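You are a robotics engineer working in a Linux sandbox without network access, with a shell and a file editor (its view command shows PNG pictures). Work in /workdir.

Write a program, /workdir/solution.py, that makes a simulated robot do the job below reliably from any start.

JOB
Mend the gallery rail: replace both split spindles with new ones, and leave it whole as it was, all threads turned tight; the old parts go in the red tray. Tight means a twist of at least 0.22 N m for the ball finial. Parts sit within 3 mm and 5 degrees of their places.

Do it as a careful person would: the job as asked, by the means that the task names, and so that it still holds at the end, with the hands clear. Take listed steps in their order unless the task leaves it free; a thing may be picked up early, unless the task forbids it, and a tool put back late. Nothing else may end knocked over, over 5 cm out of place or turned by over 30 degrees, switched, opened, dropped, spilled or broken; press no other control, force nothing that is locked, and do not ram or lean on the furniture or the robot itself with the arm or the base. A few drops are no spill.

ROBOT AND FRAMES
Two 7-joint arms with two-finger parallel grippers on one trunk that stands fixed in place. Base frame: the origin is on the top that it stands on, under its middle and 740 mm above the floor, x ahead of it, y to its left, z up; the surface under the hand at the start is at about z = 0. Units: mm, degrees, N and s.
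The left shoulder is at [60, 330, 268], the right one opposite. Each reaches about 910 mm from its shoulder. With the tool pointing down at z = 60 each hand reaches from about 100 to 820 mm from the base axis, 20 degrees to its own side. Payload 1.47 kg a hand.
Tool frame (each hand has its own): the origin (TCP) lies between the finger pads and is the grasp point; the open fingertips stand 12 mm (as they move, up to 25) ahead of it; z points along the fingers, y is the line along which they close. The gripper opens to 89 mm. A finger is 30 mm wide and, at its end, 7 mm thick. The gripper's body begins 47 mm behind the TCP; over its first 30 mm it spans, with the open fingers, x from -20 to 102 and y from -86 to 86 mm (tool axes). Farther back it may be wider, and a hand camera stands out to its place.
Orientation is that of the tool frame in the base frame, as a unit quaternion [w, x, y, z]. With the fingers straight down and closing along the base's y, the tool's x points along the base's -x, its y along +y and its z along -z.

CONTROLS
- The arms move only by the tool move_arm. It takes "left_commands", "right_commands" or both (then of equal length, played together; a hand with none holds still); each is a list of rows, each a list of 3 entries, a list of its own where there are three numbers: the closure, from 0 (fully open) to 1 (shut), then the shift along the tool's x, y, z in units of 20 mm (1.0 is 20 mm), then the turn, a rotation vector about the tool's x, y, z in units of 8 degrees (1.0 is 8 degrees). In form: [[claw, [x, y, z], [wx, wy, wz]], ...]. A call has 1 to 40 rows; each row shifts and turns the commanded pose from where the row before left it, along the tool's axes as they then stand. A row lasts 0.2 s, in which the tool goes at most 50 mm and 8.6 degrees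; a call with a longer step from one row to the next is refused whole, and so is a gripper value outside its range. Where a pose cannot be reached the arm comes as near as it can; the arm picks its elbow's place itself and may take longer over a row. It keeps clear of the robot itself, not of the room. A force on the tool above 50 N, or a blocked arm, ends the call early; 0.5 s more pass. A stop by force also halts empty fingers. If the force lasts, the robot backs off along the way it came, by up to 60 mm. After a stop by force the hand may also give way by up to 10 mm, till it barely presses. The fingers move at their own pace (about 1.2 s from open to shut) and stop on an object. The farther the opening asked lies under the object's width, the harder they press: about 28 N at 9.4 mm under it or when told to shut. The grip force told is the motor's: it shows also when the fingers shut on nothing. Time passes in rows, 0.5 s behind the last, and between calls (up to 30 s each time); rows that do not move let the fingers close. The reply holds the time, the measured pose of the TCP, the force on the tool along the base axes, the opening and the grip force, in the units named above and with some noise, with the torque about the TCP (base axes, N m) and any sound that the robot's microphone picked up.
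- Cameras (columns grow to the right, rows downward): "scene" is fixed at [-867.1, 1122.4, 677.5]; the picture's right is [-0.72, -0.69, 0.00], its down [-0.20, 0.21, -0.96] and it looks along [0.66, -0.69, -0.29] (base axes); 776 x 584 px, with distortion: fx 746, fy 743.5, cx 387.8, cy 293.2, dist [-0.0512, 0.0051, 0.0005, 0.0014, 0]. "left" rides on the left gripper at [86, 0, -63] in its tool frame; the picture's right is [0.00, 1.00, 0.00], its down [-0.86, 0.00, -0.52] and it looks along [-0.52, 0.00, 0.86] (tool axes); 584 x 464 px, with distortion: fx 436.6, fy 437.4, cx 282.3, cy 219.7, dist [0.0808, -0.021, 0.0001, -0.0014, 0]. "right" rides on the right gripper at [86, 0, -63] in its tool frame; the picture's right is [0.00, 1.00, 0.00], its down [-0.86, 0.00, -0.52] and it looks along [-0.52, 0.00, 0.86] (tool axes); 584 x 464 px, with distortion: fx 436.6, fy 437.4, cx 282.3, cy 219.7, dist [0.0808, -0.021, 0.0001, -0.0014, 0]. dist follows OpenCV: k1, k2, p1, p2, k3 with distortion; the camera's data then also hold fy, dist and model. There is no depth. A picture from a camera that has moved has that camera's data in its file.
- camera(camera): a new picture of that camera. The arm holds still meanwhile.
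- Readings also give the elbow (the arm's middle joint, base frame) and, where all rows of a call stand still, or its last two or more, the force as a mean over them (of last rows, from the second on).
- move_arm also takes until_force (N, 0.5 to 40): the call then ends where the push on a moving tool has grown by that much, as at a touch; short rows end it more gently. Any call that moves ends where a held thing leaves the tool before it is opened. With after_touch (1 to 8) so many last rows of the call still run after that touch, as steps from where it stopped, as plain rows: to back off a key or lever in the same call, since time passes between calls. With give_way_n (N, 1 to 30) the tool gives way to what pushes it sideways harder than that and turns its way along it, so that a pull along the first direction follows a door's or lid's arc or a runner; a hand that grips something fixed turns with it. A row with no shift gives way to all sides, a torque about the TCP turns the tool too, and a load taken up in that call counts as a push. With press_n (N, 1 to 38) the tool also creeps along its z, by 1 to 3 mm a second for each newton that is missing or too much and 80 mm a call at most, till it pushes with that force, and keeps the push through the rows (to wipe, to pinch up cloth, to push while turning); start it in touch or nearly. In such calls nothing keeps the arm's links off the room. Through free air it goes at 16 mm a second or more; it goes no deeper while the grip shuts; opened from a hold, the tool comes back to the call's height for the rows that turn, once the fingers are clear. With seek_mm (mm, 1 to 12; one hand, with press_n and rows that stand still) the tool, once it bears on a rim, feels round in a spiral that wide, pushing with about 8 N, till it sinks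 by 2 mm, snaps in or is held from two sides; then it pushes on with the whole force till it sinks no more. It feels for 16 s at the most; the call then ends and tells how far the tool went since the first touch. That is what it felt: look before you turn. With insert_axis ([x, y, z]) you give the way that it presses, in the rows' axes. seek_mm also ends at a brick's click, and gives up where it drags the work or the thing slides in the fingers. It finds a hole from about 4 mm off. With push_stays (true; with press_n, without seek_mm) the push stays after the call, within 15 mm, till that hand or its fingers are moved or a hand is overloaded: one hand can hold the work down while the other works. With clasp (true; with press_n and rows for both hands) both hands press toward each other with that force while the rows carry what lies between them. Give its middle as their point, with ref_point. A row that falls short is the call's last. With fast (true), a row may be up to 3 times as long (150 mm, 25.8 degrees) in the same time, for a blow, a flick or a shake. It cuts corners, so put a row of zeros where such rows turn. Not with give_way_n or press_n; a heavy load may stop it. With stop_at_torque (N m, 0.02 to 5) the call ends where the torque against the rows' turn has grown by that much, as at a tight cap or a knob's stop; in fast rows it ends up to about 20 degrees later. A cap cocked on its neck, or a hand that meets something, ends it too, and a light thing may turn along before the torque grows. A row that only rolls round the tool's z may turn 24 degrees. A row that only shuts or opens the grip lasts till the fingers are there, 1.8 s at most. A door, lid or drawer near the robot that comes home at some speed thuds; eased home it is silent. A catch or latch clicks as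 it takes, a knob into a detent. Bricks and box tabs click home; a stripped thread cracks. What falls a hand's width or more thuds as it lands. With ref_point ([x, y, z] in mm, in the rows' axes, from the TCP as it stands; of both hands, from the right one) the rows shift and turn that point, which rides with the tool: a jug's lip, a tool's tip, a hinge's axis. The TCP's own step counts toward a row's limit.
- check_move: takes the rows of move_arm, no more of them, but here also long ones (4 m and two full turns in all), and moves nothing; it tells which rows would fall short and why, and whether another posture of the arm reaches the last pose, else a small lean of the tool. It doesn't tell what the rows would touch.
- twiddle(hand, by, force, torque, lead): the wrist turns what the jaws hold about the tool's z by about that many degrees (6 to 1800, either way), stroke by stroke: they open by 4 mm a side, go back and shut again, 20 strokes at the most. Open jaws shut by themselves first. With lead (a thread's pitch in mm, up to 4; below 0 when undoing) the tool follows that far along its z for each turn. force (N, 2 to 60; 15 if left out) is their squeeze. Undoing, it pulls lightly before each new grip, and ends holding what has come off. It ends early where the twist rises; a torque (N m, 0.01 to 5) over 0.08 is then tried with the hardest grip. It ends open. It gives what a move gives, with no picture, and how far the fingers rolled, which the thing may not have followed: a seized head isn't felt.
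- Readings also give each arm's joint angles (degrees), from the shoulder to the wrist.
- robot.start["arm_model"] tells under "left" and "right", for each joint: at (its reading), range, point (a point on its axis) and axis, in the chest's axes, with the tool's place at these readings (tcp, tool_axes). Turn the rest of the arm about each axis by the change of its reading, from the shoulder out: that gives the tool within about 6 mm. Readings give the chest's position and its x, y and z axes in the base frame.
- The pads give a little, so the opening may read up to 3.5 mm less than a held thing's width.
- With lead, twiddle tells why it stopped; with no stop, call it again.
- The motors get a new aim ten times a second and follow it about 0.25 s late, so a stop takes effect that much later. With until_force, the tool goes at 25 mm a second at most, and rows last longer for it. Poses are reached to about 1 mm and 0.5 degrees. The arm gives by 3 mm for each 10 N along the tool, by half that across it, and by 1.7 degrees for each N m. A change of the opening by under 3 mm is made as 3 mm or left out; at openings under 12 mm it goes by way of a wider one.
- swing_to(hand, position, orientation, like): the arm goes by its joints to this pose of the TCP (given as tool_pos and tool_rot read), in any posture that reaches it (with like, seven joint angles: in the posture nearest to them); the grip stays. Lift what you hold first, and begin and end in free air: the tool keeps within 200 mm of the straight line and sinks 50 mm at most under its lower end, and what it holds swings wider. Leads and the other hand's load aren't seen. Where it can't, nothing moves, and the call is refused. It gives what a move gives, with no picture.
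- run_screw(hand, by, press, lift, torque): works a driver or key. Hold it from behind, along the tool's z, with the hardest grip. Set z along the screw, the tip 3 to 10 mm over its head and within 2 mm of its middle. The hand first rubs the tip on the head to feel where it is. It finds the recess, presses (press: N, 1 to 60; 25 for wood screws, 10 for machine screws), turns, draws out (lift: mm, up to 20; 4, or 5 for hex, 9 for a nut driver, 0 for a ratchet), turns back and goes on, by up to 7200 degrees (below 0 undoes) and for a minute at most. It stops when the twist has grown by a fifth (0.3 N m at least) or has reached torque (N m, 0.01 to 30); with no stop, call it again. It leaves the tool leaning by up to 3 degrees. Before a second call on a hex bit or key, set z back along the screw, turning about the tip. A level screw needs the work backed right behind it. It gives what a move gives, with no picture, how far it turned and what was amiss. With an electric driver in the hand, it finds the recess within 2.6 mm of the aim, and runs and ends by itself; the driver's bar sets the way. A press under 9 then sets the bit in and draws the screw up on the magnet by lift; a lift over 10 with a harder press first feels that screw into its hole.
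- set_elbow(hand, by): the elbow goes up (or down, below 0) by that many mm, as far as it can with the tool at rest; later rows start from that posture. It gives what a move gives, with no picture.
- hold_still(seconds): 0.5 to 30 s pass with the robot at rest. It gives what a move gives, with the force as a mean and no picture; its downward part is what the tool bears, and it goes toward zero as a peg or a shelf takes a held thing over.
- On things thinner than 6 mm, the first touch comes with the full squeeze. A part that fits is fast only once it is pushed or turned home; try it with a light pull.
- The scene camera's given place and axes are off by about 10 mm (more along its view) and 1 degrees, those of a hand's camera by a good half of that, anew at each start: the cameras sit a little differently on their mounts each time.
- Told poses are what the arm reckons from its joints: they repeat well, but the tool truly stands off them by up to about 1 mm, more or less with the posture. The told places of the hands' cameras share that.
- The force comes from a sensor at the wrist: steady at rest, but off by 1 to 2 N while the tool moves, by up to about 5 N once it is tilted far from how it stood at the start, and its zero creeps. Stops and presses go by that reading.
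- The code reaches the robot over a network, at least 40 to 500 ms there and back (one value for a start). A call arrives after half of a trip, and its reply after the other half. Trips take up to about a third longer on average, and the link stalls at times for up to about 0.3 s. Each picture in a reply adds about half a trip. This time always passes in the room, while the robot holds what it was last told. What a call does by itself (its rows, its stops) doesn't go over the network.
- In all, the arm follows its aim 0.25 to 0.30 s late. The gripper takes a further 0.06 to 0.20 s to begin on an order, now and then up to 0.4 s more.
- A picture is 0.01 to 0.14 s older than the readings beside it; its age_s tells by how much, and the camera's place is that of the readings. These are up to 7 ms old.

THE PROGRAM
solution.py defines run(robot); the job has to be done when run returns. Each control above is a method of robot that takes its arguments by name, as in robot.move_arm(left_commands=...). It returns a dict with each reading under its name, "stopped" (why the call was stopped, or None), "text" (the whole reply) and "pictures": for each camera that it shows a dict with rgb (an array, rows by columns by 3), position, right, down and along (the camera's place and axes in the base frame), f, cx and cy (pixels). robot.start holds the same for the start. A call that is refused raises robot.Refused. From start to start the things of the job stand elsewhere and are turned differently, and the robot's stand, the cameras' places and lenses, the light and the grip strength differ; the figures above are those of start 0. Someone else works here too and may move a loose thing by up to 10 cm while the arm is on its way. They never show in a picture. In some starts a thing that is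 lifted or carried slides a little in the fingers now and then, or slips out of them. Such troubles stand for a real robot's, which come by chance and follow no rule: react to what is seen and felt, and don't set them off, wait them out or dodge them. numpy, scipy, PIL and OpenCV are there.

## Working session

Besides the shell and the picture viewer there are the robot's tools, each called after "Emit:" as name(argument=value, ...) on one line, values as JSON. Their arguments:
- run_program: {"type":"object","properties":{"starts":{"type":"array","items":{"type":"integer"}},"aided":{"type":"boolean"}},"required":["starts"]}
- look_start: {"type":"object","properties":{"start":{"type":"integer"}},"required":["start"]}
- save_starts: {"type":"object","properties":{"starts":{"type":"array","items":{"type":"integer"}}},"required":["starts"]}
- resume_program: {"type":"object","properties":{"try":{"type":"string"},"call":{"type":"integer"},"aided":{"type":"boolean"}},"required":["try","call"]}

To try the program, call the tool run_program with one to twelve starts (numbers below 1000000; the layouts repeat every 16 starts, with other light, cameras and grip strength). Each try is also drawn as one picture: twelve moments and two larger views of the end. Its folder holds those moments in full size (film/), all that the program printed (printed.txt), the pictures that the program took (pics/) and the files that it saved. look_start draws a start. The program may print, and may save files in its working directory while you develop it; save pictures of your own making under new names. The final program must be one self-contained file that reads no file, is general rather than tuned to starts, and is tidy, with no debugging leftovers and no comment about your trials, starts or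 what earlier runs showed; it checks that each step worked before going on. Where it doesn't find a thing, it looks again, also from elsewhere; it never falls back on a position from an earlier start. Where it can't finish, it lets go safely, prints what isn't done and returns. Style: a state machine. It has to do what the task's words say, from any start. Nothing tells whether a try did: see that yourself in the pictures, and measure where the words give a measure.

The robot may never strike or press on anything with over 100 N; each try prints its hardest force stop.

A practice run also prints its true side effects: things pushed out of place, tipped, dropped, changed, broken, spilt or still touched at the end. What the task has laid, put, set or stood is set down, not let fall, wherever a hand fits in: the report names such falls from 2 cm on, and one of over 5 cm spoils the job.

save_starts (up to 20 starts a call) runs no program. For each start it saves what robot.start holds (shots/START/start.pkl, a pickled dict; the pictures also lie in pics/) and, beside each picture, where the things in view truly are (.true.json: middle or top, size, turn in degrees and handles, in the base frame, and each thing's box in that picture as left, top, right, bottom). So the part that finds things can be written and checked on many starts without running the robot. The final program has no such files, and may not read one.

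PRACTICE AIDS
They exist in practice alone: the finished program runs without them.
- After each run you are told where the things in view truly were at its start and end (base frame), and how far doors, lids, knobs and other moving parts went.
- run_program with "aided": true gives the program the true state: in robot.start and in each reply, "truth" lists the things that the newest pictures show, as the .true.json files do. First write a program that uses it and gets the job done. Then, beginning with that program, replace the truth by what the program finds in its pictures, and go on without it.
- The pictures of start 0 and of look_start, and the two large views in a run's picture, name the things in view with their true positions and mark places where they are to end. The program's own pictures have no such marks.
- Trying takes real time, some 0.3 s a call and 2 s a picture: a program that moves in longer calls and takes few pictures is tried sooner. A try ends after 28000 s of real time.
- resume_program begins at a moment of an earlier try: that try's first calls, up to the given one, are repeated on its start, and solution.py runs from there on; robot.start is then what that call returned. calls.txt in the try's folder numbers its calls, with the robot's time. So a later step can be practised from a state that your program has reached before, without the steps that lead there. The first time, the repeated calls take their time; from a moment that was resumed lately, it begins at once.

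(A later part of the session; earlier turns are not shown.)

```bash
cd /workdir && cat dev/p_job.py
```

```text
# ---------------------------------------------------------------- the job

State = Enum('State', 'SURVEY CHOOSE GRASP UNSCREW LIFT PARK DISCARD SEAT_SPINDLE SEAT_HANDRAIL START_FINIAL TIGHTEN '
                      'SEARCH MAKE_ROOM TURN_OVER BACK_OFF FINISH')

THREAD_PITCH = 1.25
TIGHT = 0.35
FIRM_PULL = 4.5  # less than the rail weighs, more than any one part
MOST_STEPS, MOST_REPEATS = 250, 7
HANDOVER = np.array([420, 0, 460])
NEAR_SPOTS, OUTER_SPOTS = [(130, 100), (300, 320), (300, 40)], [(520, 120), (480, 420)]

# Grips on turned parts, best first: the angle from the fingers to the part's foot (toward the camera),
# the height on the part that is gripped, and where that lies in the tool frame.
LYING_GRIPS = [(60, 94, (-6, 0, 18)), (75, 94, (-3, 0, 16)), (90, 94, (0, 0, 15)), (-90, 94, (0, 0, 15)), (90, 43, (0, 0, 14)),
               (-90, 43, (0, 0, 14)), (-60, 94, (6, 0, 18)), (120, 94, (6, 0, 18)), (60, 43, (-6, 0, 17)), (120, 43, (6, 0, 17)),
               (90, 12, (0, 0, 14)), (-90, 12, (0, 0, 14)), (120, 14, (6, 0, 17))]
GRIPS = {
    ('spindle', 'new'): [(20, 90, (0, 0, 0)), (40, 92, (0, 0, 6)), (55, 92, (0, 0, 8)), (0, 90, (0, 0, 0))] + LYING_GRIPS,
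    ('spindle', 'split'): [(55, 90, (0, 0, 3))] + LYING_GRIPS[:3] + [(30, 90, (0, 0, 3))] + LYING_GRIPS[3:],
    ('finial', 'new'): [(0, 28.5, (0, 0, -1.5)), (-62, 28.5, (3, 0, 12)), (90, 28.5, (0, 0, 9)), (-90, 28.5, (0, 0, 9))],
}


def grip_angle(hold):
    return np.degrees(np.arctan2(-hold[0, 2], -hold[2, 2]))


class Job:
    """The states of the repair. Each does one step, checks it, and returns the next state."""

    def __init__(self, robot):
        self.robot, self.arms = robot, [Arm(robot, 'left'), Arm(robot, 'right')]
        self.arm = self.fitter = self.clearer = self.arms[0]
        self.bench = self.part = self.errand = self.gauged = None
        self.tight, self.surveys, self.failed = False, 0, []

    # ------------------------------------------------------------ moving about

    def arm_near(self, place):
        return self.arms[int(place[1] < 0)]

    def other(self, arm):
        return self.arms[arm is self.arms[0]]

    def use(self, arm):
        """Gives the bench over to one arm."""
        if arm is not self.arm:
            self.travel(self.arm.resting)
            self.arm = arm

    def swept(self):
        """Points of the hand and its load, in the tool frame."""
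        arm = self.arm
        return np.vstack([hand_points(arm.opening)] + ([apply(arm.hold, arm.held.corners)] if arm.held else []))

    def travel(self, target):
        """Goes up, over and down to the target, no higher than what lies between asks."""
        arm, points, heights = self.arm, self.swept(), self.bench.relief(14, self.arm.held)
        path = arm.path(target, 15)
        floors = np.array([where[2, 3] + 18 - headroom(apply(where, points), heights) for where in path])
        if floors.max() > arm.aim[2, 3]:
            arm.go(raised(arm.aim, floors.max()))
        if floors.max() > target[2, 3]:
            past = min(np.flatnonzero(floors > target[2, 3])[-1] + 1, len(path) - 1)
            arm.go(raised(path[past], floors.max()))
        arm.reach(target)

    def viewpoint(self, point, yaw, slant, distance):
        """A pose for looking at a point, farther off if the hand has no room or cannot get there; or None."""
        arm, heights, points = self.arm, self.bench.relief(14, self.arm.held), self.swept()
        for farther in range(0, 240, 40):
            target = arm.viewpoint(point, yaw, slant, distance + farther)
            if headroom(apply(target, points), heights) > 15 and arm.reaches(raised(arm.aim, target[2, 3]), target):
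                return target
        return None

    def look_from(self, point, ways, distance, most=1):
        """Pictures of a point from the first of the ways, each a yaw and a slant, that the arm can take."""
        views = []
        for yaw, slant in ways:
            target = self.viewpoint(point, yaw, slant, distance) if len(views) < most else None
            if target is not None:
                self.travel(target)
                views.append(self.arm.look())
        if len(views) < min(most, 2):
            raise OutOfSight(f'the {self.arm.side} camera does not get a view of {point.round()}')
        return views

    def look_at(self, point, yaw, slant, distance):
        return self.look_from(point, [(yaw, slant), (self.bench.front, 20)], distance)[0]

    def overview(self, spots, attempt):
        """Pictures of these spots, on both sides of the table, from high up; each further attempt looks from another side."""
        views = []
        for arm in self.arms:
            for x, y in spots:
                target = arm.viewpoint(np.array([x, y * arm.sign, 0]), (0, -70, 35)[attempt % 3] * arm.sign, 15, 480)
                if arm.reaches(target):
                    arm.reach(target)
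                    views.append(arm.look())
            arm.unwind()
        return views

    def find_near(self, place, shape, tint):
        """Looks at a place from three sides and returns the parts of that kind that are there."""
        bench, ways = self.bench, ((60, 28), (0, 40), (-60, 28), (0, 10), (120, 20), (-120, 20))
        views = self.look_from(place, [(bench.front + yaw, slant) for yaw, slant in ways], 320, most=3)
        seats = [bench.seat(shape, slot) for slot in (bench.empty_slots() if shape == 'spindle' else [0])]
        return locate(views, shape, tint, place, bench.scene, seats)

    def find_tray(self, views):
        for patch in patches(views, 'red', 38, [self.arm.held] * bool(self.arm.held), least=3000):
            where, size = flat_pose(patch)
            if np.all(np.abs(size - [140, 195]) < 35):
                self.bench.tray = Part('tray', 'red', where)
                fit(views, [self.bench.tray], (12, 12, 0, 0, 0, 4), self.bench.scene, (32, 24, 16, 10, 6, 3))
                return
        raise Trouble('the red tray is not to be seen')

    # ------------------------------------------------------------ looking things over

    def survey(self):
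        for arm in self.arms:
            arm.unwind()
        self.bench, views = None, self.overview(NEAR_SPOTS, self.surveys)
        all_round = views + self.overview(OUTER_SPOTS, 0)
        self.surveys += 1
        frames = [where for where, size in map(flat_pose, patches(all_round, 'dark', 125)) if abs(size[1] - 385) < 40]
        if not frames:
            raise Trouble('the rail is not to be seen')
        bench = self.bench = Bench(frames[0])
        self.find_tray(views)
        bench.chart_ground(all_round)
        self.clearer = self.arm_near(bench.tray.place)
        self.fitter = self.other(self.clearer)
        for arm in (self.clearer, self.fitter):
            self.use(arm)
            self.calibrate([view for view in views if view.eye is arm.eye])
        for patch in patches(views, 'new', 50, bench.scene, least=150)[:3]:
            if len(bench.spindles) < len(SLOTS) + 2:
                bench.spindles += self.find_near(patch.mean(axis=0), 'spindle', 'new')
        tints = [part.tint for part in bench.spindles]
        if tints.count('split') != 2 or tints.count('new') < len(SLOTS):
            raise Trouble(f'{tints.count("split")} split and {tints.count("new")} sound spindles are to be seen')
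        self.find_tray(views)
        bench.chart_ground(all_round)
        return State.CHOOSE

    def calibrate(self, far):
        """Learns from the rail how the camera sits on the hand, where the rail is, and which spindles are split."""
        arm, bench = self.arm, self.bench
        middle, back = bench.base.place + 70 * Z, -arm.sign
        views = [self.look_at(middle, bench.front, 50, 290)]
        for yaw in (0, 90 * back):
            self.travel(pose(bench.finial.place + 90 * Z, facing(bench.front + yaw)))
            views.append(arm.look())
        views += [self.look_at(middle, bench.front + 180 * back, 22, 340), far[-1]]
        options = dict(spread=(10, 10, 0, 0, 0, 3), mount_spread=(4, 4, 9, 0.6, 0.6, 0.6))
        bench.fit_rail(views, reaches=(48, 32, 22, 14, 9, 5), **options)
        if not bench.spindles:
            for slot in SLOTS:
                kinds = [Part('spindle', tint, bench.seat('spindle', slot)) for tint in ('new', 'split')]
                bench.spindles.append(max(kinds, key=lambda part: cover(views[:1], part, bench.scene)))
        if bench.fit_rail(views, reaches=(8, 5, 3, 2, 2), **options) < 0.6:
            raise Trouble(f'the {arm.side} camera does not make out the rail')

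    def examine(self):
        """Looks the rail over from the front and notes where each part on it stands."""
        bench = self.bench
        views = [self.look_at(apply(bench.base.pose, [0, 40 * side, 75]), bench.front + 15 * side, 48, 320) for side in (1, -1)]
        mounted = [part for part in bench.loose if bench.seated(part)]
        bench.fit_rail(views)
        for part in mounted:
            if not bench.measure(views, part, (0, 0, 3, 1, 0, 1) if part is bench.handrail else (0, 0, 3, 0, 0, 0)):
                bench.lose(part)
            elif bench.seated(part):
                part.pose = bench.seat(part.shape, bench.slot_of(part))

    def next_errand(self):
        """The part to take next and what to do with it, or None when all is done."""
        bench = self.bench
        old, empty = bench.old_parts_left(), bench.empty_slots()
        if old or empty or not bench.seated(bench.handrail):
            for part in [bench.finial] + [bench.handrail] * bool(empty):
                if not bench.off_rail(part):
                    return part, State.PARK
            if old:
                return min(old, key=bench.seated), State.DISCARD
            if empty:
                spares = [part for part in bench.spindles if part.tint == 'new' and not bench.seated(part)]
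                return min(spares, key=lambda part: length(part.place - bench.base.place)), State.SEAT_SPINDLE
            return bench.handrail, State.SEAT_HANDRAIL
        return None if self.tight and bench.seated(bench.finial) else (bench.finial, State.START_FINIAL)

    def choose(self):
        """Checks the rail after the last step and picks the next one."""
        self.examine()
        if self.bench.lost:
            return State.SEARCH
        if not self.next_errand():
            return State.FINISH
        self.part, self.errand = self.next_errand()
        arm = self.clearer if self.errand is State.DISCARD else self.fitter
        if arm is not self.arm:
            self.use(arm)
            return State.CHOOSE
        return State.GRASP

    def search(self):
        """Finds a part that has fallen or was moved, and checks that the others are where they were."""
        bench, part = self.bench, self.bench.lost[0]
        self.arm.held = None
        self.arm.grip(max(self.arm.opening, WIDTHS[part.shape] + 4))
        self.robot.hold_still(seconds=2)
        for attempt in range(3):
            self.travel(self.arm.resting)
            self.arm.grip(89)
            views = self.overview(NEAR_SPOTS + OUTER_SPOTS, attempt)
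            for other in bench.loose:
                if not bench.seated(other) and cover(views, other, bench.scene) < 0.4:
                    bench.lose(other)
            bench.chart_ground(views)
            for place in sightings(views, part.tint, bench.scene, bench.ground < 80)[:3]:
                self.use(self.arm_near(place - bench.base.place))
                with suppress(OutOfSight):
                    for found in self.find_near(place, part.shape, part.tint):
                        part.pose = found.pose
                        bench.lost.remove(part)
                        bench.chart_ground(views)
                        return State.CHOOSE
        raise Trouble(f'the {part.shape} is not to be found')

    # ------------------------------------------------------------ taking

    def grips(self, part):
        """Tool poses that grip the part, best first."""
        arm, front, frame = self.arm, self.bench.front, part.pose
        if part.shape == 'handrail':
            holds = [(along, pose([along, 0, 15], turn(roll * X) @ turn(spin * Z)) @ pose(-10 * Z))
                     for roll, along, spin in product((180, 0, 90, -90), (0, 25, 50), (90, -90))]
            front -= 90 * arm.sign
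        else:
            frame = pose(part.place, axes_along(frame[:3, 2], facing(front)[:, 0] if lean(frame) < 5 else Z))
            holds = [(100 * rank, pose(at, turn((180 + angle) * Y)) @ pose(-height * Z, turn(spin * Z)))
                     for rank, (angle, height, at) in enumerate(GRIPS[part.shape, part.tint]) for spin in range(0, 360, 15)]
        rated = [(cost + abs(arm.yaw_for(tool) - front) / 2 + 150 * abs(tool[2, 1]), tool)
                 for cost, tool in ((cost, frame @ inverse(hold)) for cost, hold in holds)
                 if lean(tool @ pose(axes=DOWN)) < 62 and abs(tool[2, 1]) < 0.45]
        return [tool for _, tool in sorted(rated, key=lambda entry: entry[0])]

    def has_failed(self, tool, turned=0.2):
        """Whether a pose like this one has been tried in vain since a part was last taken."""
        return any(length(tool[:3, 3] - other[:3, 3]) < 8 and length(tool[:3, :3] - other[:3, :3]) < turned
                   for other in self.failed)

    def gets_to(self, *tools):
        """Whether the arm reaches the poses, coming from above."""
        return self.arm.reaches(raised(self.arm.aim, 300), raised(tools[0], 300), *tools)

    def plan_grip(self, part):
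        """The best pose and opening for which the hand has room and which the arm reaches; or None."""
        heights, seated = self.bench.relief(0, part), self.bench.seated(part)
        for grip in self.grips(part):
            for slack, aside in ((20, 0), (10, 0), (10, 2.5), (10, -2.5)):
                tool, opening = grip @ pose(aside * Y), part.width(grip) + slack
                points = hand_points(opening + 2)
                room = min(headroom(apply(tool @ pose(-back * Z), points), heights) for back in (0, 25, 60))
                rise = 0 if seated else max(1 - room, 0)
                tool = shifted(tool, rise * Z)
                if rise < 0.2 * part.width(grip) and not self.has_failed(tool):
                    if self.gets_to(tool @ pose(-60 * Z), tool):
                        return tool, opening
                    break
        return None

    def close_in(self, part, tool):
        """Measures the part from close by and shuts the fingers on it."""
        arm = self.arm
        arm.grip(part.width(tool) + 20)
        views = [self.look_at(tool[:3, 3], arm.yaw_for(tool), 15, 220)]
        self.travel(tool @ pose(-60 * Z))
        if not self.bench.measure(views + [arm.look()], part):
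            raise Dropped(f'the {part.shape} is not where it was')
        plan = self.plan_grip(part)
        if plan is None:
            raise Trouble(f'there is no room for the fingers at the {part.shape}')
< truncated lines 290-355 >
...e in slides:
            part.pose = shifted(view.tool @ hold, -slide * Z)
            support = fit([view], [part], (3, 0.7, 3, 0.7, 4, 0.7), (), (20, 12, 7, 4, 2, 2), view.tool)
            if part.shape == 'handrail' and not self.bench.seated(part):
                centre_on_hole(view, part)
            tried.append((support, inverse(view.tool) @ part.pose))
        part.pose = view.tool @ self.arm.hold
        return max(tried, key=lambda entry: entry[0])

    def check_hold(self):
        """Looks at the held part and allows for any slide in the fingers. Returns the picture."""
        arm, (support, seen) = self.arm, self.gauged
        view = arm.look()
        now = self.gauge(view, seen)
        if now[0] < 0.8 * support:
            now = self.gauge(view, seen, (0, 6, 12, 18, 24))
        corners = arm.held.corners
        if now[0] > 0.5 * support and length(apply(now[1], corners) - apply(seen, corners), axis=1).max() > 2.5:
            arm.hold, self.gauged = now[1] @ inverse(seen) @ arm.hold, now
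            arm.held.pose = arm.tool @ arm.hold
        return view

    def unscrew(self):
        arm = self.arm
        self.tight = False
        for _ in range(6):
            if 'come off' in arm.twiddle(by=-1800, lead=-THREAD_PITCH):
                return State.LIFT
        raise Trouble('the finial does not come off')

    def lift(self):
        """Draws the part off its seat, and goes on with the errand if the grip suits it."""
        arm, bench, part = self.arm, self.bench, self.part
        slotted = part.shape == 'spindle' and bench.seated(part)
        way = part.pose[:3, 2] if lean(part.pose) < 30 else Z
        if arm.feel(way * (42 if part is bench.handrail else 26), 15, step=5):
            raise Trouble(f'the {part.shape} is stuck')
        if slotted:
            arm.ease(shifted(arm.aim, 75 * bench.base.pose[:3, 0] + 8 * Z))
        if part is bench.handrail and arm.hold[2, 2] > -0.5:
            return State.TURN_OVER
        angle = grip_angle(arm.hold)
        suits = {State.SEAT_SPINDLE: -5 < angle < 65 and length(arm.hold[:3, 3]) > 80, State.DISCARD: 15 < abs(angle) < 125,
                 State.START_FINIAL: abs(angle) < 5, State.SEAT_HANDRAIL: abs(arm.hold[0, 3]) < 35}
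        return self.errand if suits.get(self.errand) else State.PARK

    def turn_over(self):
        """Passes a handrail that lay on its side or back to the other hand, which takes it from its top."""
        giver, taker = self.arm, self.other(self.arm)
        self.travel(pose(HANDOVER, facing(0)))
        self.check_hold()
        offers = [pose(HANDOVER, turn(90 * giver.sign * X) @ turn(spin * Z)) @ inverse(giver.hold) for spin in (90, -90)]
        offer = max(offers, key=lambda tool: tool[0, 0] - 3 * tool[2, 2])
        along = offer[0, 3] - HANDOVER[0]
        tool = pose(HANDOVER + [along + (65 if along < 10 else -65), 25 * taker.sign, 0], turn(90 * giver.sign * X) @ facing(0))
        try:
            giver.reach(offer)
            taker.grip(59)
            taker.reach(tool @ pose(-120 * Z))
            taker.ease(tool)
            taker.take(giver.held)
            self.arm = taker
        finally:
            idle = self.other(self.arm)
            idle.let_go()
            idle.go(idle.aim @ pose(-120 * Z), 15)
            idle.go(idle.resting)
            idle.unwind()
        taker.reach(pose(HANDOVER, facing(0)))
        self.gauged = self.gauge(taker.look(), taker.hold)
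        return State.PARK

    # ------------------------------------------------------------ setting down

    def holding(self, place, yaw, tip=0):
        """The tool pose, at this yaw, that puts the held part's origin at a place, tipped away from its foot's side."""
        hold, level = self.arm.hold, facing(yaw)
        own = hold[:3, :3] @ (np.round(-hold[2, :3]) if self.arm.held is self.bench.handrail else Z)
        axis = np.cos(np.radians(tip)) * Z - np.sin(np.radians(tip)) * level[:, 0]
        axes = Rotation.align_vectors([axis, level[:, 1]], [own, Y], [np.inf, 1])[0].as_matrix()
        return pose(place - axes @ hold[:3, 3], axes)

    def laying(self, middle, yaw, tip):
        """The same with the part's middle over a place, and part or fingers just touching there."""
        tool = self.holding(np.zeros(3), yaw, tip)
        centre = apply(tool @ self.arm.hold @ inverse(self.arm.held.pose), self.arm.held.middle)
        return shifted(tool, middle - [*centre[:2], apply(tool, self.swept())[:, 2].min()])

    def put_down(self, tool):
        """Lowers the part until it rests, lets go of it, and backs off."""
        arm, part = self.arm, self.arm.held
        arm.ease(shifted(tool, 12 * Z))
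        if not arm.feel(-30 * Z, 3):
            raise Trouble(f'nothing bears the {part.shape}')
        arm.let_go()
        arm.go(shifted(arm.aim, 50 * Z), 15)

    def parking(self):
        """A tool pose that sets the held part on a free piece of table: upright if the grip allows, else lying."""
        arm, bench, part = self.arm, self.bench, self.arm.held
        angle, heights, side = grip_angle(arm.hold), bench.relief(25, part), self.fitter.sign
        if part is bench.handrail:
            wanted, yaws, tip = [190, 40 * side, 0], [-90], 0
        elif part is bench.finial and abs(angle) < 68:
            wanted, yaws, tip = [320, 260 * side, 0], [0] if abs(angle) < 30 else [-180, -135, -90], 0
        else:
            wanted, yaws, tip = [200, 380 * side, 0], np.sign(angle) * np.array([-90, -45]), 85 * np.sign(angle)
        shifts = grid(np.arange(-80, 101, 10), np.arange(-240, 241, 10), [0]).reshape(-1, 3)
        shifts = sorted(shifts, key=lambda shift: length(shift) + 3 * max(-shift[0], 0))
        for yaw in yaws:
            first = self.laying(apply(bench.base.pose, wanted), bench.front + yaw * arm.sign, tip)
            points = apply(first, self.swept())
            room = (shifted(first, shift) for shift in shifts if headroom(points + shift, heights) > -0.5)
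            for tool in list(islice(room, 1)):
                if arm.reaches(raised(arm.aim, 200), raised(tool, 200), tool):
                    return tool
        raise Trouble(f'there is no free place for the {part.shape}')

    def park(self):
        arm, bench, part = self.arm, self.bench, self.arm.held
        self.travel(shifted(self.parking(), 30 * Z))
        self.check_hold()
        self.put_down(self.parking())
        part.pose = shifted(part.pose, -part.lowest * Z)
        if not bench.measure([arm.look()], part, (4, 4, 0.5, 3, 3, 4)):
            raise Dropped(f'the {part.shape} did not stay where it was put')
        return State.CHOOSE

    def tray_lane(self):
        """A tool pose that lays the held spindle along the tray, on the side where the other one is not."""
        arm, bench, tray = self.arm, self.bench, self.bench.tray
        others = [part.middle for part in bench.spindles if part is not arm.held and bench.in_tray(part)] or [bench.base.place]
        lane = max(apply(tray.pose, [[22, 0, 4], [-22, 0, 4]]), key=lambda place: length(place - others[0]))
        inward = wrap(heading(tray.pose[:, 1]), -140 * arm.sign, 180)
        for yaw in inward + arm.sign * np.array([0, 12, 180, 168, 192]):
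            tool = self.laying(lane, yaw, 78 * np.sign(grip_angle(arm.hold)))
            if arm.reaches(raised(arm.aim, 200), raised(tool, 200), tool):
                return tool
        raise Trouble('the tray is out of reach')

    def discard(self):
        arm, bench, part = self.arm, self.bench, self.arm.held
        self.travel(shifted(self.tray_lane(), 110 * Z))
        view = self.check_hold()
        fit([view], [bench.tray], (5, 5, 0, 0, 0, 3), bench.scene)
        if patches([view], 'red', 20, bench.scene, least=300) or cover([view], bench.tray, bench.scene) < 0.6:
            self.find_tray([self.look_at(bench.tray.place + side * Y, bench.front, 15, 450) for side in (70, -70)])
            self.travel(shifted(self.tray_lane(), 110 * Z))
            self.check_hold()
        tool = self.tray_lane()
        arm.reach(shifted(tool, 70 * Z))
        self.put_down(tool)
        middle, axis = part.middle * [1, 1, 0] + 15 * Z, part.pose[:3, 2] * [1, 1, 0]
        part.pose = pose(middle, axes_along(axis, Z)) @ pose(-56.5 * Z)
        view = self.look_at(middle, arm.yaw, 15, 280)
        fit([view], [part], (8, 8, 0, 0, 0, 8), bench.scene, (24, 14, 9, 5, 3), pose(middle))
        if cover([view], part, bench.scene) < 0.6:
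            raise Dropped('the split spindle is not where it was laid')
        return State.CHOOSE

    def lower_into(self, place, yaw, hover, force):
        """Lowers the held part from `hover` mm over its seat until it bears. Returns the gap that is left."""
        arm = self.arm
        arm.ease(self.holding(place + hover * Z, yaw))
        arm.feel(-(hover + 8) * Z, force, step=1.5)
        self.check_hold()
        return arm.held.place[2] - place[2]

    def seat_part(self, slot, yaw, hover):
        """Lets the held part down onto its tenon or tenons, feeling for them if it does not go home at once."""
        arm, bench, part = self.arm, self.bench, self.arm.held
        for attempt in range(4):
            place = bench.seat(part.shape, slot)[:3, 3]
            arm.ease(self.holding(place + (hover + 15) * Z, yaw))
            view = self.check_hold()
            if part.shape == 'spindle':
                face = bench.base.pose @ pose([0, slot, BASE_TOP])
                hole = find_hole(view, face, (5, 5))
                place = place if hole is None else place + face[:3, :3] @ hole
            gap = self.lower_into(place, yaw, hover, 7)
            if gap > 2 and (attempt or gap < 8):
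                arm.press(10, **({'seek_mm': 4} if attempt else {}))
                gap = part.place[2] - place[2]
            if gap < 2:
                arm.let_go()
                part.pose = bench.seat(part.shape, slot)
                arm.go(shifted(arm.aim, 60 * Z), 15)
                return State.CHOOSE
            arm.go(shifted(arm.aim, (hover + 15 - gap) * Z), 10)
        raise Trouble(f'the {part.shape} does not go home')

    def seat_spindle(self):
        bench = self.bench
        slot = min(bench.empty_slots(), key=lambda slot: length(bench.seat('spindle', slot)[:3, 3] - self.part.place))
        self.travel(self.holding(apply(bench.seat('spindle', slot), [75, 0, 31]), bench.front))
        self.check_hold()
        return self.seat_part(slot, bench.front, 16)

    def seat_handrail(self):
        yaw = self.bench.front - 90 * self.arm.sign
        self.travel(self.holding(self.bench.seat('handrail')[:3, 3] + 50 * Z, yaw))
        return self.seat_part(0, yaw, 35)

    def start_finial(self):
        """Sets the finial on the stud and turns it until a light pull shows that the thread has caught."""
        arm, bench = self.arm, self.bench
        yaw = bench.front + 60
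        self.travel(self.holding(bench.seat('finial')[:3, 3] + 30 * Z, yaw))
        for attempt in range(3):
            place = bench.seat('finial')[:3, 3]
            arm.reach(self.holding(place + 30 * Z, yaw))
            self.check_hold()
            if lean(arm.hold @ pose(axes=DOWN)) > 4 or length(arm.hold[:2, 3]) > 3.5:
                return State.PARK
            axis = pose(place - facing(yaw) @ arm.hold[:3, 3], facing(yaw))
            arm.ease(shifted(axis, 16 * Z))
            unloaded = arm.force[2]
            arm.feel(-20 * Z, 3, step=1)
            if attempt:
                arm.press(6, seek_mm=4)
            arm.press(5, roll=135)
            if arm.feel(6 * Z, FIRM_PULL, step=1) or arm.force[2] < unloaded - FIRM_PULL:
                arm.feel(-3 * Z, 3, step=1)
                return State.TIGHTEN
            arm.go(shifted(arm.aim, 15 * Z), 5)
        raise Trouble('the finial does not catch its thread')

    def tighten(self):
        arm = self.arm
        arm.let_go()
        for _ in range(6):
            arm.go(raised(arm.aim, SEATS['finial'] + 36))
            if 'rose to the torque' in arm.twiddle(by=1800, lead=THREAD_PITCH, torque=TIGHT):
                self.tight = True
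                break
        arm.grip(60)
        arm.go(shifted(arm.aim, 60 * Z), 15)
        self.bench.finial.pose = self.bench.seat('finial')
        if not self.tight:
            raise Trouble('the finial does not come tight')
        return State.CHOOSE

    # ------------------------------------------------------------ trouble, and the end

    def back_off(self):
        """Gets clear after a step that went wrong; what is in the hand is then set down."""
        arm = self.arm
        if not self.bench or not self.part:
            return State.SURVEY
        if arm.held and arm.feel(45 * Z, FIRM_PULL, step=5):
            arm.let_go()
        if arm.held:
            return State.PARK
        arm.grip(max(arm.opening, self.part.width(arm.tool) + 10))
        arm.go(shifted(arm.aim, 60 * Z), 15)
        arm.unwind()
        return State.SEARCH if self.bench.lost else State.CHOOSE

    def finish(self):
        """Lets go of anything held where it is borne, takes the hands clear, and tells what is left undone."""
        with suppress(Trouble, self.robot.Refused):
            if self.arm.held and self.back_off() is State.PARK:
                self.park()
        for arm in (self.arm, *self.arms):
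            with suppress(Trouble, self.robot.Refused):
                if arm.held:
                    arm.feel(-arm.aim[2, 3] * Z, 3, step=5)
                    arm.let_go()
            with suppress(Trouble, self.robot.Refused):
                arm.go(raised(arm.aim, 400))
                arm.go(arm.resting)
        print(self.report())

    def report(self):
        bench = self.bench
        if not bench or not self.part:
            return 'Not done: the rail, the spares and the tray were not all found; nothing was touched.'
        undone = {'a split spindle is not in the tray': bench.old_parts_left(),
                  'a sound spindle is missing from the rail': bench.empty_slots(),
                  'the handrail is not on': not bench.seated(bench.handrail),
                  'the finial is not on and tight': not (self.tight and bench.seated(bench.finial))}
        return 'Not done: ' + '; '.join(what for what, so in undone.items() if so) if any(undone.values()) else 'The rail is mended.'


def run(robot):
    job, state, setbacks = Job(robot), State.SURVEY, Counter()
    for _ in range(MOST_STEPS):
        if state is State.FINISH or max(setbacks.values(), default=0) > MOST_REPEATS:
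            break
        try:
            state = getattr(job, state.name.lower())()
        except (Trouble, robot.Refused) as trouble:
            print(f'{state.name}: {trouble}')
            setbacks[state, job.part] += 1
            if isinstance(trouble, Dropped):
                job.bench.lose(job.part)
            state = State.SEARCH if isinstance(trouble, Dropped) else State.BACK_OFF
    job.finish()
```

```bash
cd /workdir && sed -n 285,360p dev/p_job.py; cat dev/p_bench.py
```

```text
        if not self.bench.measure(views + [arm.look()], part):
            raise Dropped(f'the {part.shape} is not where it was')
        plan = self.plan_grip(part)
        if plan is None:
            raise Trouble(f'there is no room for the fingers at the {part.shape}')
        tool, opening = plan
        if length(tool[:3, :3] - arm.aim[:3, :3]) > 0.2 or length(apply(tool, -60 * Z) - arm.aim[:3, 3]) > 20:
            self.travel(tool @ pose(-60 * Z))
        arm.grip(opening)
        arm.ease(tool @ pose(-45 * Z))
        if arm.go(tool, 4, until_force=8) and length(arm.tool[:3, 3] - tool[:3, 3]) > 4:
            raise Trouble(f'something is in the way of the {part.shape}')
        arm.take(part)

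    def grasp(self):
        arm, bench, part = self.arm, self.bench, self.part
        plan = self.plan_grip(part)
        if plan is None:
            return State.MAKE_ROOM
        try:
            self.close_in(part, plan[0])
        except Trouble:
            self.failed.append(plan[0])
            raise
        self.failed.clear()
        self.gauged = self.gauge(arm.look(), arm.hold)
        if part is bench.finial and bench.on_stud():
            return State.TIGHTEN if self.errand is State.START_FINIAL else State.UNSCREW
        return State.LIFT

    def rakes(self, part):
        """Tool poses with the shut fingertips low behind the part, each with the stroke that pushes it into the open."""
        heights, corners, rated = self.bench.relief(2, part), apply(part.pose, part.corners) - part.middle, []
        hand = hand_points(0)
        for rank, shift in enumerate(self.bench.ways_out(part)[:12]):
            way, across = np.array([shift, np.cross(Z, shift)]) / length(shift)
            met = corners[np.abs(corners @ across) < 17]
            for gap, slant, tilt, yaw in product((17, 12, 7), (0, 15, 30), (0, 20, -20), (90, -90, 0, 180)):
                axes = turn(slant * across + tilt * way) @ facing(heading(way) + yaw)
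                tool = pose(part.middle + (np.min(met @ way) - gap) * way, axes) @ pose(-fingertips(0) * Z)
                stroke = shift + (gap - 7) * way
                swept = apply(tool, hand) + np.linspace(0, 1, 7)[:, None, None] * stroke
                rise = 1 - headroom(swept.reshape(-1, 3), heights)
                if apply(tool, hand)[:, 2].min() + rise < part.middle[2] + met[:, 2].max() - 1.5:
                    rated.append((rank + max(rise, 3) + abs(tilt) / 10 - gap / 10, shifted(tool, rise * Z), stroke))
        return [entry[1:] for entry in sorted(rated, key=lambda entry: entry[0]) if not self.has_failed(entry[1], np.inf)]

    def make_room(self):
        """Frees a fallen part that the fingers cannot get round: moves a neighbour away, or rakes the part into the open."""
        arm, bench, part = self.arm, self.bench, self.part
        for other in {bench.finial, bench.handrail} - {part}:
            gap = cdist(apply(part.pose, part.corners), apply(other.pose, other.corners)).min()
            if gap < 24 and not bench.seated(other) and self.plan_grip(other):
                self.part, self.errand = other, State.PARK
                return State.GRASP
        for tool, stroke in self.rakes(part)[:150] if part.middle[2] < 45 else ():
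            if self.gets_to(tool):
                self.failed.append(tool)
                arm.grip(0)
                self.travel(shifted(tool, 40 * Z))
                arm.feel(-40 * Z, 3)
                arm.feel(stroke, 12)
                arm.go(shifted(arm.aim, 50 * Z), 15)
                raise Dropped(f'the {part.shape} had to be raked into the open')
        self.failed.clear()
        raise Trouble(f'the {arm.side} hand cannot get at the {part.shape}')

    def gauge(self, view, hold, slides=(0,)):
        """How the picture shows the held part to lie in the hand, and how well it bears that out."""
        part, tried = self.arm.held, []
        for slide in slides:
            part.pose = shifted(view.tool @ hold, -slide * Z)
            support = fit([view], [part], (3, 0.7, 3, 0.7, 4, 0.7), (), (20, 12, 7, 4, 2, 2), view.tool)
            if part.shape == 'handrail' and not self.bench.seated(part):
                centre_on_hole(view, part)
            tried.append((support, inverse(view.tool) @ part.pose))


# ---------------------------------------------------------------- what is known of the bench

TALL = 280


class Bench:
    """Where everything stands. The rail's frame lies on the table under the post, with y along the rail."""

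    def __init__(self, frame):
        self.base, self.fence = Part('base', 'pale', frame), Part('fence', 'grey', frame)
        self.post = Part('post', 'pale', frame @ pose(20 * Z))
        self.handrail = Part('handrail', 'dark', self.seat('handrail'))
        self.finial = Part('finial', 'new', self.seat('finial'))
        self.spindles, self.tray, self.lost = [], None, []
        self.ground = np.zeros(TABLE.shape[:2], np.float32)

    def seat(self, shape, slot=0):
        return self.base.pose @ pose([0, slot, SEATS[shape]])

    @property
    def front(self):
        return heading(self.base.pose[:, 0])

    @property
    def loose(self):
        return [part for part in (self.handrail, self.finial, *self.spindles) if part not in self.lost]

    @property
    def scene(self):
        return [self.base, self.fence, self.post, *self.loose] + [self.tray] * bool(self.tray)

    def slot_of(self, part):
        """Where along the rail the part's nearest seat is."""
        along = apply(inverse(self.base.pose), part.place)[1]
        return min(SLOTS, key=lambda slot: abs(slot - along)) if part.shape == 'spindle' else 0

    def offset(self, part):
        """The part's pose in the frame of its nearest seat."""
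        return inverse(self.seat(part.shape, self.slot_of(part))) @ part.pose

    def seated(self, part):
        offset = self.offset(part)
        ends = apply(offset, [-165 * Y, 165 * Y])[:, 2] if part is self.handrail else 0
        return part not in self.lost and length(offset[:3, 3]) < 2.5 and lean(offset) < 4 and np.abs(ends).max() < 2.5

    def on_stud(self):
        x, y, z = self.offset(self.finial)[:3, 3]
        return self.finial not in self.lost and np.hypot(x, y) < 4 and -4 < z < 14

    def off_rail(self, part):
        """Whether the part lies where it does not hinder the work on the spindles."""
        x, y, z = np.abs(apply(inverse(self.base.pose) @ part.pose, part.corners)).T
        return z.max() < 65 and not np.any((x < 40) & (y < 200))

    def in_tray(self, part):
        ends = apply(inverse(self.tray.pose) @ part.pose, [0 * Z, 113 * Z])
        return part not in self.lost and np.all(np.abs(ends) < [68, 98, 45])

    def old_parts_left(self):
        return [part for part in self.spindles if part.tint == 'split' and not self.in_tray(part)]

    def empty_slots(self):
        filled = [self.slot_of(part) for part in self.spindles if part.tint == 'new' and self.seated(part)]
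        return [slot for slot in SLOTS if slot not in filled]

    def lose(self, part):
        if part not in self.lost:
            self.lost.append(part)

    def fit_rail(self, views, spread=(2, 2, 0, 0, 0, 0.5), **options):
        """Fits the base with all that is seated on it."""
        before, mounted = self.base.pose, [part for part in self.loose if self.seated(part)]
        support = fit(views, [self.base, *mounted], spread, self.scene, **options)
        for part in (self.fence, self.post):
            part.pose = self.base.pose @ inverse(before) @ part.pose
        return support

    def measure(self, views, part, spread=(4, 4, 3, 3, 3, 4)):
        """Fits a part that is at rest about where it was. Returns whether it is there."""
        fit(views, [part], spread, self.scene, (14, 9, 5, 3, 2), pose(part.middle))
        tips = not part.level_out()
        support = fit(views, [part], np.multiply(spread, [1, 1, 1, tips, tips, 1]), self.scene, (3, 2), pose(part.middle))
        if part is self.handrail and not self.seated(part):
            centre_on_hole(views[-1], part)
        return support > 0.5 and cover(views, part, self.scene) > 0.6

    def chart_ground(self, views):
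        """Heights of all that is not modelled: the spares' stand is low, anything broad is tall, the rest a steep mound."""
        free, taken = votes(views, TABLE, 'grey', self.scene)
        self.ground[:] = 0
        for patch in patches(views, 'pale', 20, self.scene, least=1000):
            if length(patch.mean(axis=0) - self.base.place) < 420 and np.ptp(patch, axis=0).max() < 160:
                cv2.fillConvexPoly(self.ground, cv2.convexHull(cells(patch).astype(np.int32)), 22)
        ahead = TABLE[..., 0] - self.base.place[0]
        unknown = (free == 0) & ((taken > 1) | (ahead > 200)) & (ahead > -80) & (self.relief(20) == 0)
        unknown = ndimage.binary_opening(unknown, iterations=4)
        broad = ndimage.binary_opening(ndimage.binary_closing(unknown, iterations=12), iterations=16)
        self.ground[unknown] = np.minimum(20 + 2 * CELL * ndimage.distance_transform_edt(unknown), TALL)[unknown]
        self.ground[broad] = TALL
        for shoulder in SHOULDERS.values():
            self.ground[length(TABLE[..., :2] - shoulder[:2], axis=-1) < 75] = shoulder[2] + 75

    def relief(self, margin, without=None):
        """A chart of how high things stand, each widened by the margin."""
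        heights = np.zeros_like(self.ground)
        pieces = [apply(part.pose, piece) for part in self.scene if part is not without for piece in SHAPES[part.shape]]
        for piece in sorted(pieces, key=lambda piece: piece[:, 2].max()):
            cv2.fillConvexPoly(heights, cv2.convexHull(np.rint(cells(piece)).astype(np.int32)), piece[:, 2].max())
        return ndimage.maximum_filter(np.maximum(heights, self.ground), 2 * (margin // CELL) + 1)

    def ways_out(self, part):
        """The level shifts that a lying part can make without climbing, those that end in the open first."""
        heights, corners = self.relief(0, part), apply(part.pose, part.corners)
        room = np.minimum(CELL * ndimage.distance_transform_edt(heights < 5), 60)
        room[TABLE[..., 0] < self.base.place[0] + 30] *= 0.3
        shifts = [distance * turn(angle * Z)[:, 0] for angle in range(0, 360, 30) for distance in (40, 24)]
        climbs = [-min(headroom(corners + share * shift, heights) for share in (0.3, 0.6, 1)) for shift in shifts]
        return sorted((shift for shift, climb in zip(shifts, climbs) if climb < max(min(climbs), 0) + 4),
                      key=lambda shift: -read(room, cells(corners + shift)).mean())


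def headroom(points, heights):
    """How far the lowest of the points stays above what is under it."""
    return np.min(points[:, 2] - read(heights, cells(points)))
```

```bash
cd /workdir && cat dev/p_find.py dev/p_arm.py
```

```text
# ---------------------------------------------------------------- finding things

CELL = 2
TABLE = grid(np.arange(0, 760, CELL), np.arange(-700, 700, CELL), [0])[:, :, 0]


def cells(points):
    """Places as (column, row) in a chart of the table."""
    return (np.asarray(points)[..., :2] - TABLE[0, 0, :2])[..., ::-1] / CELL


def verdicts(view, tint, scene):
    """Per pixel: 1 where something not in the scene shows the tint, -1 where plainly nothing does, else 0."""
    layers, drawn = view.draw(scene)
    alike = [layer for part, (layer, _) in drawn.items() if part.tint == tint]
    tall = [layer for part, (layer, _) in drawn.items() if part.shape not in ('base', 'fence', 'tray')]
    explained, hidden = (ndimage.binary_dilation(np.isin(layers, some + [255]), iterations=4) for some in (alike, alike + tall))
    if tint == 'grey':
        shown = (unlikeness(cv2.blur(view.tint, (5, 5)), tint) < 0.025) & (np.abs(view.shade + 0.1) < 0.4)
    else:
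        shown = (unlikeness(view.tint, tint) < 0.05) & (view.shade > -1.3)
    return np.where(ndimage.binary_opening(shown, np.ones((4, 4))) & ~explained, 1, hidden - 1).astype(np.int8)


def votes(views, points, tint, scene=()):
    """For each point, the number of pictures for and against its having the tint."""
    said = np.array([read(verdicts(view, tint, scene), view.project(points)[0]) for view in views])
    return np.sum(said > 0, axis=0), np.sum(said < 0, axis=0)


def clumps(mask, points, least):
    """The points of each connected clump of at least so many, the largest first."""
    labels = ndimage.label(mask)[0]
    sizes = np.bincount(labels.ravel())
    return [points[labels == label] for label in np.argsort(-sizes) if label and sizes[label] >= least]


def patches(views, tint, height, scene=(), least=100):
    """Where the pictures show the tint, taken to lie at the given height."""
    yes, no = votes(views, TABLE + height * Z, tint, scene)
    return clumps(ndimage.binary_closing((yes > 0) & (yes >= no), iterations=3), TABLE + height * Z, least)


def sightings(views, tint, scene, within):
    """Places over the chart's marked cells where something outside the scene shows the tint, the likeliest first."""
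    space = TABLE[::3, ::3, None] + np.arange(8, 190, 8)[:, None] * Z
    yes, no = votes(views, space, tint, scene)
    shown = (yes > 0) & (no == 0) & within[::3, ::3, None]
    clouds = clumps(shown & (yes > 1), space, 12) + clumps(shown & (space[..., 2] < 20), space, 12)
    return [np.median(cloud, axis=0) for cloud in clouds]


def flat_pose(patch):
    """The pose on the table and the size of the rectangle round a patch, with y along its length."""
    middle, size, angle = cv2.minAreaRect(patch[:, :2].astype(np.float32))
    return pose([*middle, 0], turn(Z * wrap(angle + 90 * (size[0] > size[1]), 0, 180))), np.sort(size)


def guesses(shape, cloud):
    """Poses in which the shape might fill a cloud of points."""
    middle = cloud.mean(axis=0)
    long = np.linalg.svd(cloud - middle, full_matrices=False)[2][0]
    if shape == 'handrail':
        reach = (cloud - middle) @ long
        middle += long * (reach.min() + reach.max()) / 2
        flat = axes_along(long, Z) @ np.c_[Y, Z, X]
        return [pose(middle, flat @ turn(Y * roll)) @ pose(-10 * Z) for roll in (0, 90, -90)]
    if shape == 'finial':
        lying = [turn(Z * angle) @ X for angle in range(0, 360, 30)]
        return [pose(middle, axes_along(axis, [1, 2, 3])) @ pose(-24 * Z) for axis in [Z] + lying]
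    return [pose(middle, axes_along(axis, [1, 2, 3])) @ pose(-middle_z * Z) for axis in (long, -long) for middle_z in (50, 60)]


def centre_on_hole(view, handrail):
    """Slides the handrail's pose along itself onto the hole in its top, if that shows."""
    top = handrail.pose @ pose(20 * Z)
    hole = find_hole(view, top, (4, 40))
    if hole is not None and apply(inverse(top), view.camera[:3, 3])[2] > 0:
        handrail.pose = handrail.pose @ pose(hole[1] * Y)


def tell_faces(views, handrail):
    """Turns the handrail's pose over if it shows the other face: only the underside has holes for the spindles."""
    sights = [apply(inverse(handrail.pose), view.camera[:3, 3]) for view in views]
    view, sight = max(zip(views, sights), key=lambda entry: abs(entry[1][2]) / length(entry[1]))
    face = handrail.pose @ pose(20 * Z * (sight[2] > 0))
    holes = sum(find_hole(view, face @ pose(slot * Y), (5, 25), least=0.12) is not None for slot in SLOTS)
    if (holes > 2) == (sight[2] > 0):
        handrail.pose = handrail.pose @ pose(20 * Z, turn(180 * Y))
    centre_on_hole(view, handrail)


def locate(views, shape, tint, near, scene, seats=()):
    """Carves out what has the tint round a place, and fits the shape to it. Returns the parts found."""
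    half, step, roll = (230, 4, 0) if shape == 'handrail' else (110, 3, 12)
    space = grid(np.arange(-half, half, step) + near[0], np.arange(-half, half, step) + near[1], np.arange(1, 190, step))
    yes, no = votes(views, space, tint, scene)
    found = []
    for cloud in clumps((yes >= 2) & (no == 0), space, 6000 / step ** 3)[:3]:
        tried = [Part(shape, tint, where) for where in seats]
        tried = [part for part in tried if length(part.middle - cloud.mean(axis=0)) < 40]
        for layer in (cloud, cloud[cloud[:, 2] < 24]):
            tried += [Part(shape, tint, where) for where in guesses(shape, layer)] if len(layer) > 50 else []
        support = [fit(views, [part], (8, 8, 8, 12, roll, 12), [*scene, *found], (14, 10, 7, 5, 3, 2, 2)) * (part.lowest > -5)
                   for part in tried]
        if max(support) > 0.6:
            found.append(tried[np.argmax(support)])
            if shape == 'handrail':
                tell_faces(views, found[-1])
    return found


# ---------------------------------------------------------------- the arms

class Trouble(Exception):
    """A step did not come out as it should."""


class Dropped(Trouble):
    """A part has left the hand, or is not where it was."""


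class OutOfSight(Trouble):
    """The arm cannot bring its camera to bear on a place."""


DOWN = turn(180 * X)
SHOULDERS = {'left': np.array([60, 330, 268]), 'right': np.array([60, -330, 268])}


def facing(yaw, pitch=0):
    """Tool axes with the fingers down and the camera toward `yaw`, then pitched so that the camera sinks."""
    return turn(yaw * Z) @ DOWN @ turn(-pitch * Y)


def bearing(axes):
    """The yaw of tool axes, whichever way they lean."""
    _, _, z, w = Rotation.from_matrix(axes @ DOWN).as_quat()
    return 2 * np.degrees(np.arctan2(z, w))


def shifted(where, shift):
    return pose(shift) @ where


def raised(where, height):
    return shifted(where, max(0, height - where[2, 3]) * Z)


def box(xs, ys, zs, gap):
    return grid(*(np.linspace(low, high, int((high - low) / gap) + 2) for low, high in (xs, ys, zs))).reshape(-1, 3)


def hand_points(opening):
    """Points that fill the fingers with their links, the gripper's body, the wrist and the camera, in the tool frame."""
    finger = np.vstack([box((-11, 11), (0, 7), (-1, 0), 6), box((-15, 15), (0, 7), (-20, -4), 6),
                        box((-13, 13), (0, 14), (-45, -5), 8)]
                       + [box((-11, 11), (0, 16 + out), (-44 - out, -42 - out), 8) for out in range(2, 36, 8)])
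    finger += [0, opening / 2, fingertips(opening)]
    return np.vstack([finger, finger * [1, -1, 1], box((-24, 24), (-56, 56), (-90, -47), 12), box((-40, 40), (-56, 56), (-160, -90), 16),
                      box((-50, 50), (-50, 50), (-220, -160), 25), box((-95, 95), (-95, 95), (-290, -220), 32),
                      box((62, 108), (-18, 18), (-100, -48), 12)])


class Arm:
    """One arm with its gripper and camera. `aim` is the pose last commanded, from which the next rows start."""

    def __init__(self, robot, side):
        self.robot, self.side, self.sign = robot, side, 1 if side == 'left' else -1
        self.eye, self.claw, self.held, self.hold = Eye(), 0.0, None, None
        self.note(robot.start)
        self.resync()
        told = robot.start['pictures'][side]
        self.lens_place, self.lens_axis = apply(inverse(self.tool), told['position']), told['along'] @ self.tool[:3, :3]

    def note(self, reply):
        w, x, y, z = reply[self.side + '_tool_rot']
        self.tool = pose(reply[self.side + '_tool_pos'], Rotation.from_quat([x, y, z, w]).as_matrix())
        self.opening, self.force = reply[self.side + '_opening'], reply[self.side + '_force']
        self.roll = reply[self.side + '_joint angles'][6]
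        if self.held:
            self.held.pose = self.tool @ self.hold
        return reply['stopped'] or ''

    def resync(self):
        """Goes on from where the tool is, after a call that chose its own way."""
        self.aim, self.yaw = self.tool, wrap(bearing(self.tool[:3, :3]), self.outward(self.tool) + self.sign * self.roll)

    def rows(self, path):
        steps = [inverse(before) @ after for before, after in zip(path, path[1:])]
        return [[self.claw, (step[:3, 3] / 20).tolist(), (turn_vector(step[:3, :3]) / 8).tolist()] for step in steps]

    def send(self, rows, **options):
        """Plays rows. Returns whether they ended early as the options ask; any other stop is trouble."""
        stop = self.note(self.robot.move_arm(**{self.side + '_commands': rows}, **options))
        if stop:
            self.resync()
        if self.held and ('left the tool' in stop or self.opening < self.held.width(self.tool) / 2):
            raise Dropped(f'the {self.held.shape} slipped out of the {self.side} hand')
        if stop and not ('as was asked' in stop or 'bears again' in stop):
            raise Trouble(f'the {self.side} arm was stopped: {stop}')
        return bool(stop)

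    def outward(self, where):
        """The yaw at which the wrist is in the middle of its range there."""
        return heading(where[:3, 3] - SHOULDERS[self.side])

    def yaw_for(self, target):
        """The target's yaw within the range that the wrist turns through."""
        yaw = wrap(bearing(target[:3, :3]), self.yaw)
        return yaw if abs(yaw - self.yaw) < 10 else wrap(yaw, self.outward(target))

    def path(self, target, step=30):
        """Poses on a straight line from the aim to the target."""
        ends = [np.r_[where[:3, 3], yaw, turn_vector(facing(yaw).T @ where[:3, :3])]
                for where, yaw in ((self.aim, self.yaw), (target, self.yaw_for(target)))]
        change = ends[1] - ends[0]
        count = int(max(length(change[:3]) / step, (abs(change[3]) + length(change[4:])) / 8)) + 1
        return [pose(mark[:3], facing(mark[3]) @ turn(mark[4:])) for mark in np.linspace(*ends, count + 1)]

    def reaches(self, *targets):
        """Whether the arm can follow straight lines through the targets."""
        aim, yaw, path = self.aim, self.yaw, [self.aim]
        for target in targets:
            legs = self.path(target)
            path += legs[:0:-8][::-1]
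            self.aim, self.yaw = target, self.yaw_for(target)
        self.aim, self.yaw = aim, yaw
        try:
            return 'fall short' not in self.robot.check_move(**{self.side + '_commands': self.rows(path)})['text']
        except self.robot.Refused:
            return False

    def go(self, target, step=30, **options):
        """Goes straight to the target. Returns whether a touch ended the move."""
        rows, yaw = self.rows(self.path(target, step)), self.yaw_for(target)
        for first in range(0, len(rows), 40):
            if self.send(rows[first:first + 40], **options):
                return True
        miss = inverse(target) @ self.tool
        miss = np.r_[miss[:3, 3], turn_vector(miss[:3, :3])]
        self.aim, self.yaw = target @ nudge(miss / 4), yaw
        if length(miss[:3]) > 1.5 or length(miss[3:]) > 0.8:
            self.resync()
        return False

    def reach(self, target, step=30, **options):
        """Goes to a target in free air and makes sure that it is there."""
        for _ in range(3):
            if self.go(target, step, **options) or length(self.force) > 14:
                raise Trouble(f'the {self.side} hand has met something')
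            if self.aim is not self.tool:
                return
        if length(self.tool[:3, 3] - target[:3, 3]) > 4 or lean(self.tool.T @ target) > 3:
            raise Trouble(f'the {self.side} arm does not reach {target[:3, 3].round()}')

    def ease(self, target):
        """The same close to things: slowly, and ready to stop at a touch."""
        self.reach(target, 5, until_force=8)

    def feel(self, shift, force, step=2):
        """Moves slowly by the shift until it touches. Returns whether it did."""
        return self.go(shifted(self.aim, shift), step, until_force=force)

    def press(self, force, roll=0, **options):
        """Presses straight down, rolling about the tool's z meanwhile."""
        self.send([[self.claw, [0, 0, 0], [0, 0, roll / 80]]] * 10, press_n=force,
                  insert_axis=(-self.aim[2, :3]).tolist(), **options)
        self.resync()

    def grip(self, opening):
        self.claw = float(np.clip(1 - opening / 89, 0, 1))
        self.send([[self.claw, [0, 0, 0], [0, 0, 0]]])

    def take(self, part):
        """Shuts the fingers on a part, which draws its middle line between the pads."""
        hold, line = inverse(self.tool) @ part.pose, part.pose[:3, 1 if part.shape == 'handrail' else 2]
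        between = apply(inverse(self.tool), part.middle + line * (line @ (self.tool[:3, 3] - part.middle)))
        self.grip(0)
        if not -3 < self.opening - part.width(self.tool) < 6:
            raise Trouble(f'the fingers did not close on the {part.shape}')
        self.held, self.hold = part, shifted(hold, -between[1] * Y)

    def let_go(self):
        width, self.held = self.opening, None
        self.grip(width + 20)

    def twiddle(self, **options):
        """Turns what is between the jaws. Returns why it stopped."""
        stop = self.note(self.robot.twiddle(hand=self.side, force=30, **options))
        self.resync()
        return stop

    def look(self):
        picture = self.robot.camera(camera=self.side)['pictures'][self.side]
        return View(picture, self.eye, self.tool, None if self.held else self.opening)

    def viewpoint(self, point, yaw, slant, distance):
        """The tool pose from which the camera looks at a point, `slant` degrees off the vertical."""
        axes = facing(yaw, slant + np.degrees(np.arcsin(self.lens_axis[0])))
        return pose(point - axes @ (self.lens_place + distance * self.lens_axis), axes)

    @property
    def resting(self):
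        return pose([300, 430 * self.sign, 400], facing(0))

    def unwind(self):
        """Rises and swings to its resting place, in a posture that leaves the wrist room to turn."""
        self.go(raised(self.aim, 400))
        x, y, z, w = Rotation.from_matrix(self.resting[:3, :3]).as_quat().tolist()
        self.note(self.robot.swing_to(hand=self.side, position=self.resting[:3, 3].tolist(), orientation=[w, x, y, z],
                                      like=[15 * self.sign, -40, 0, 122, 0, 97, 10 * self.sign]))
        self.resync()
```

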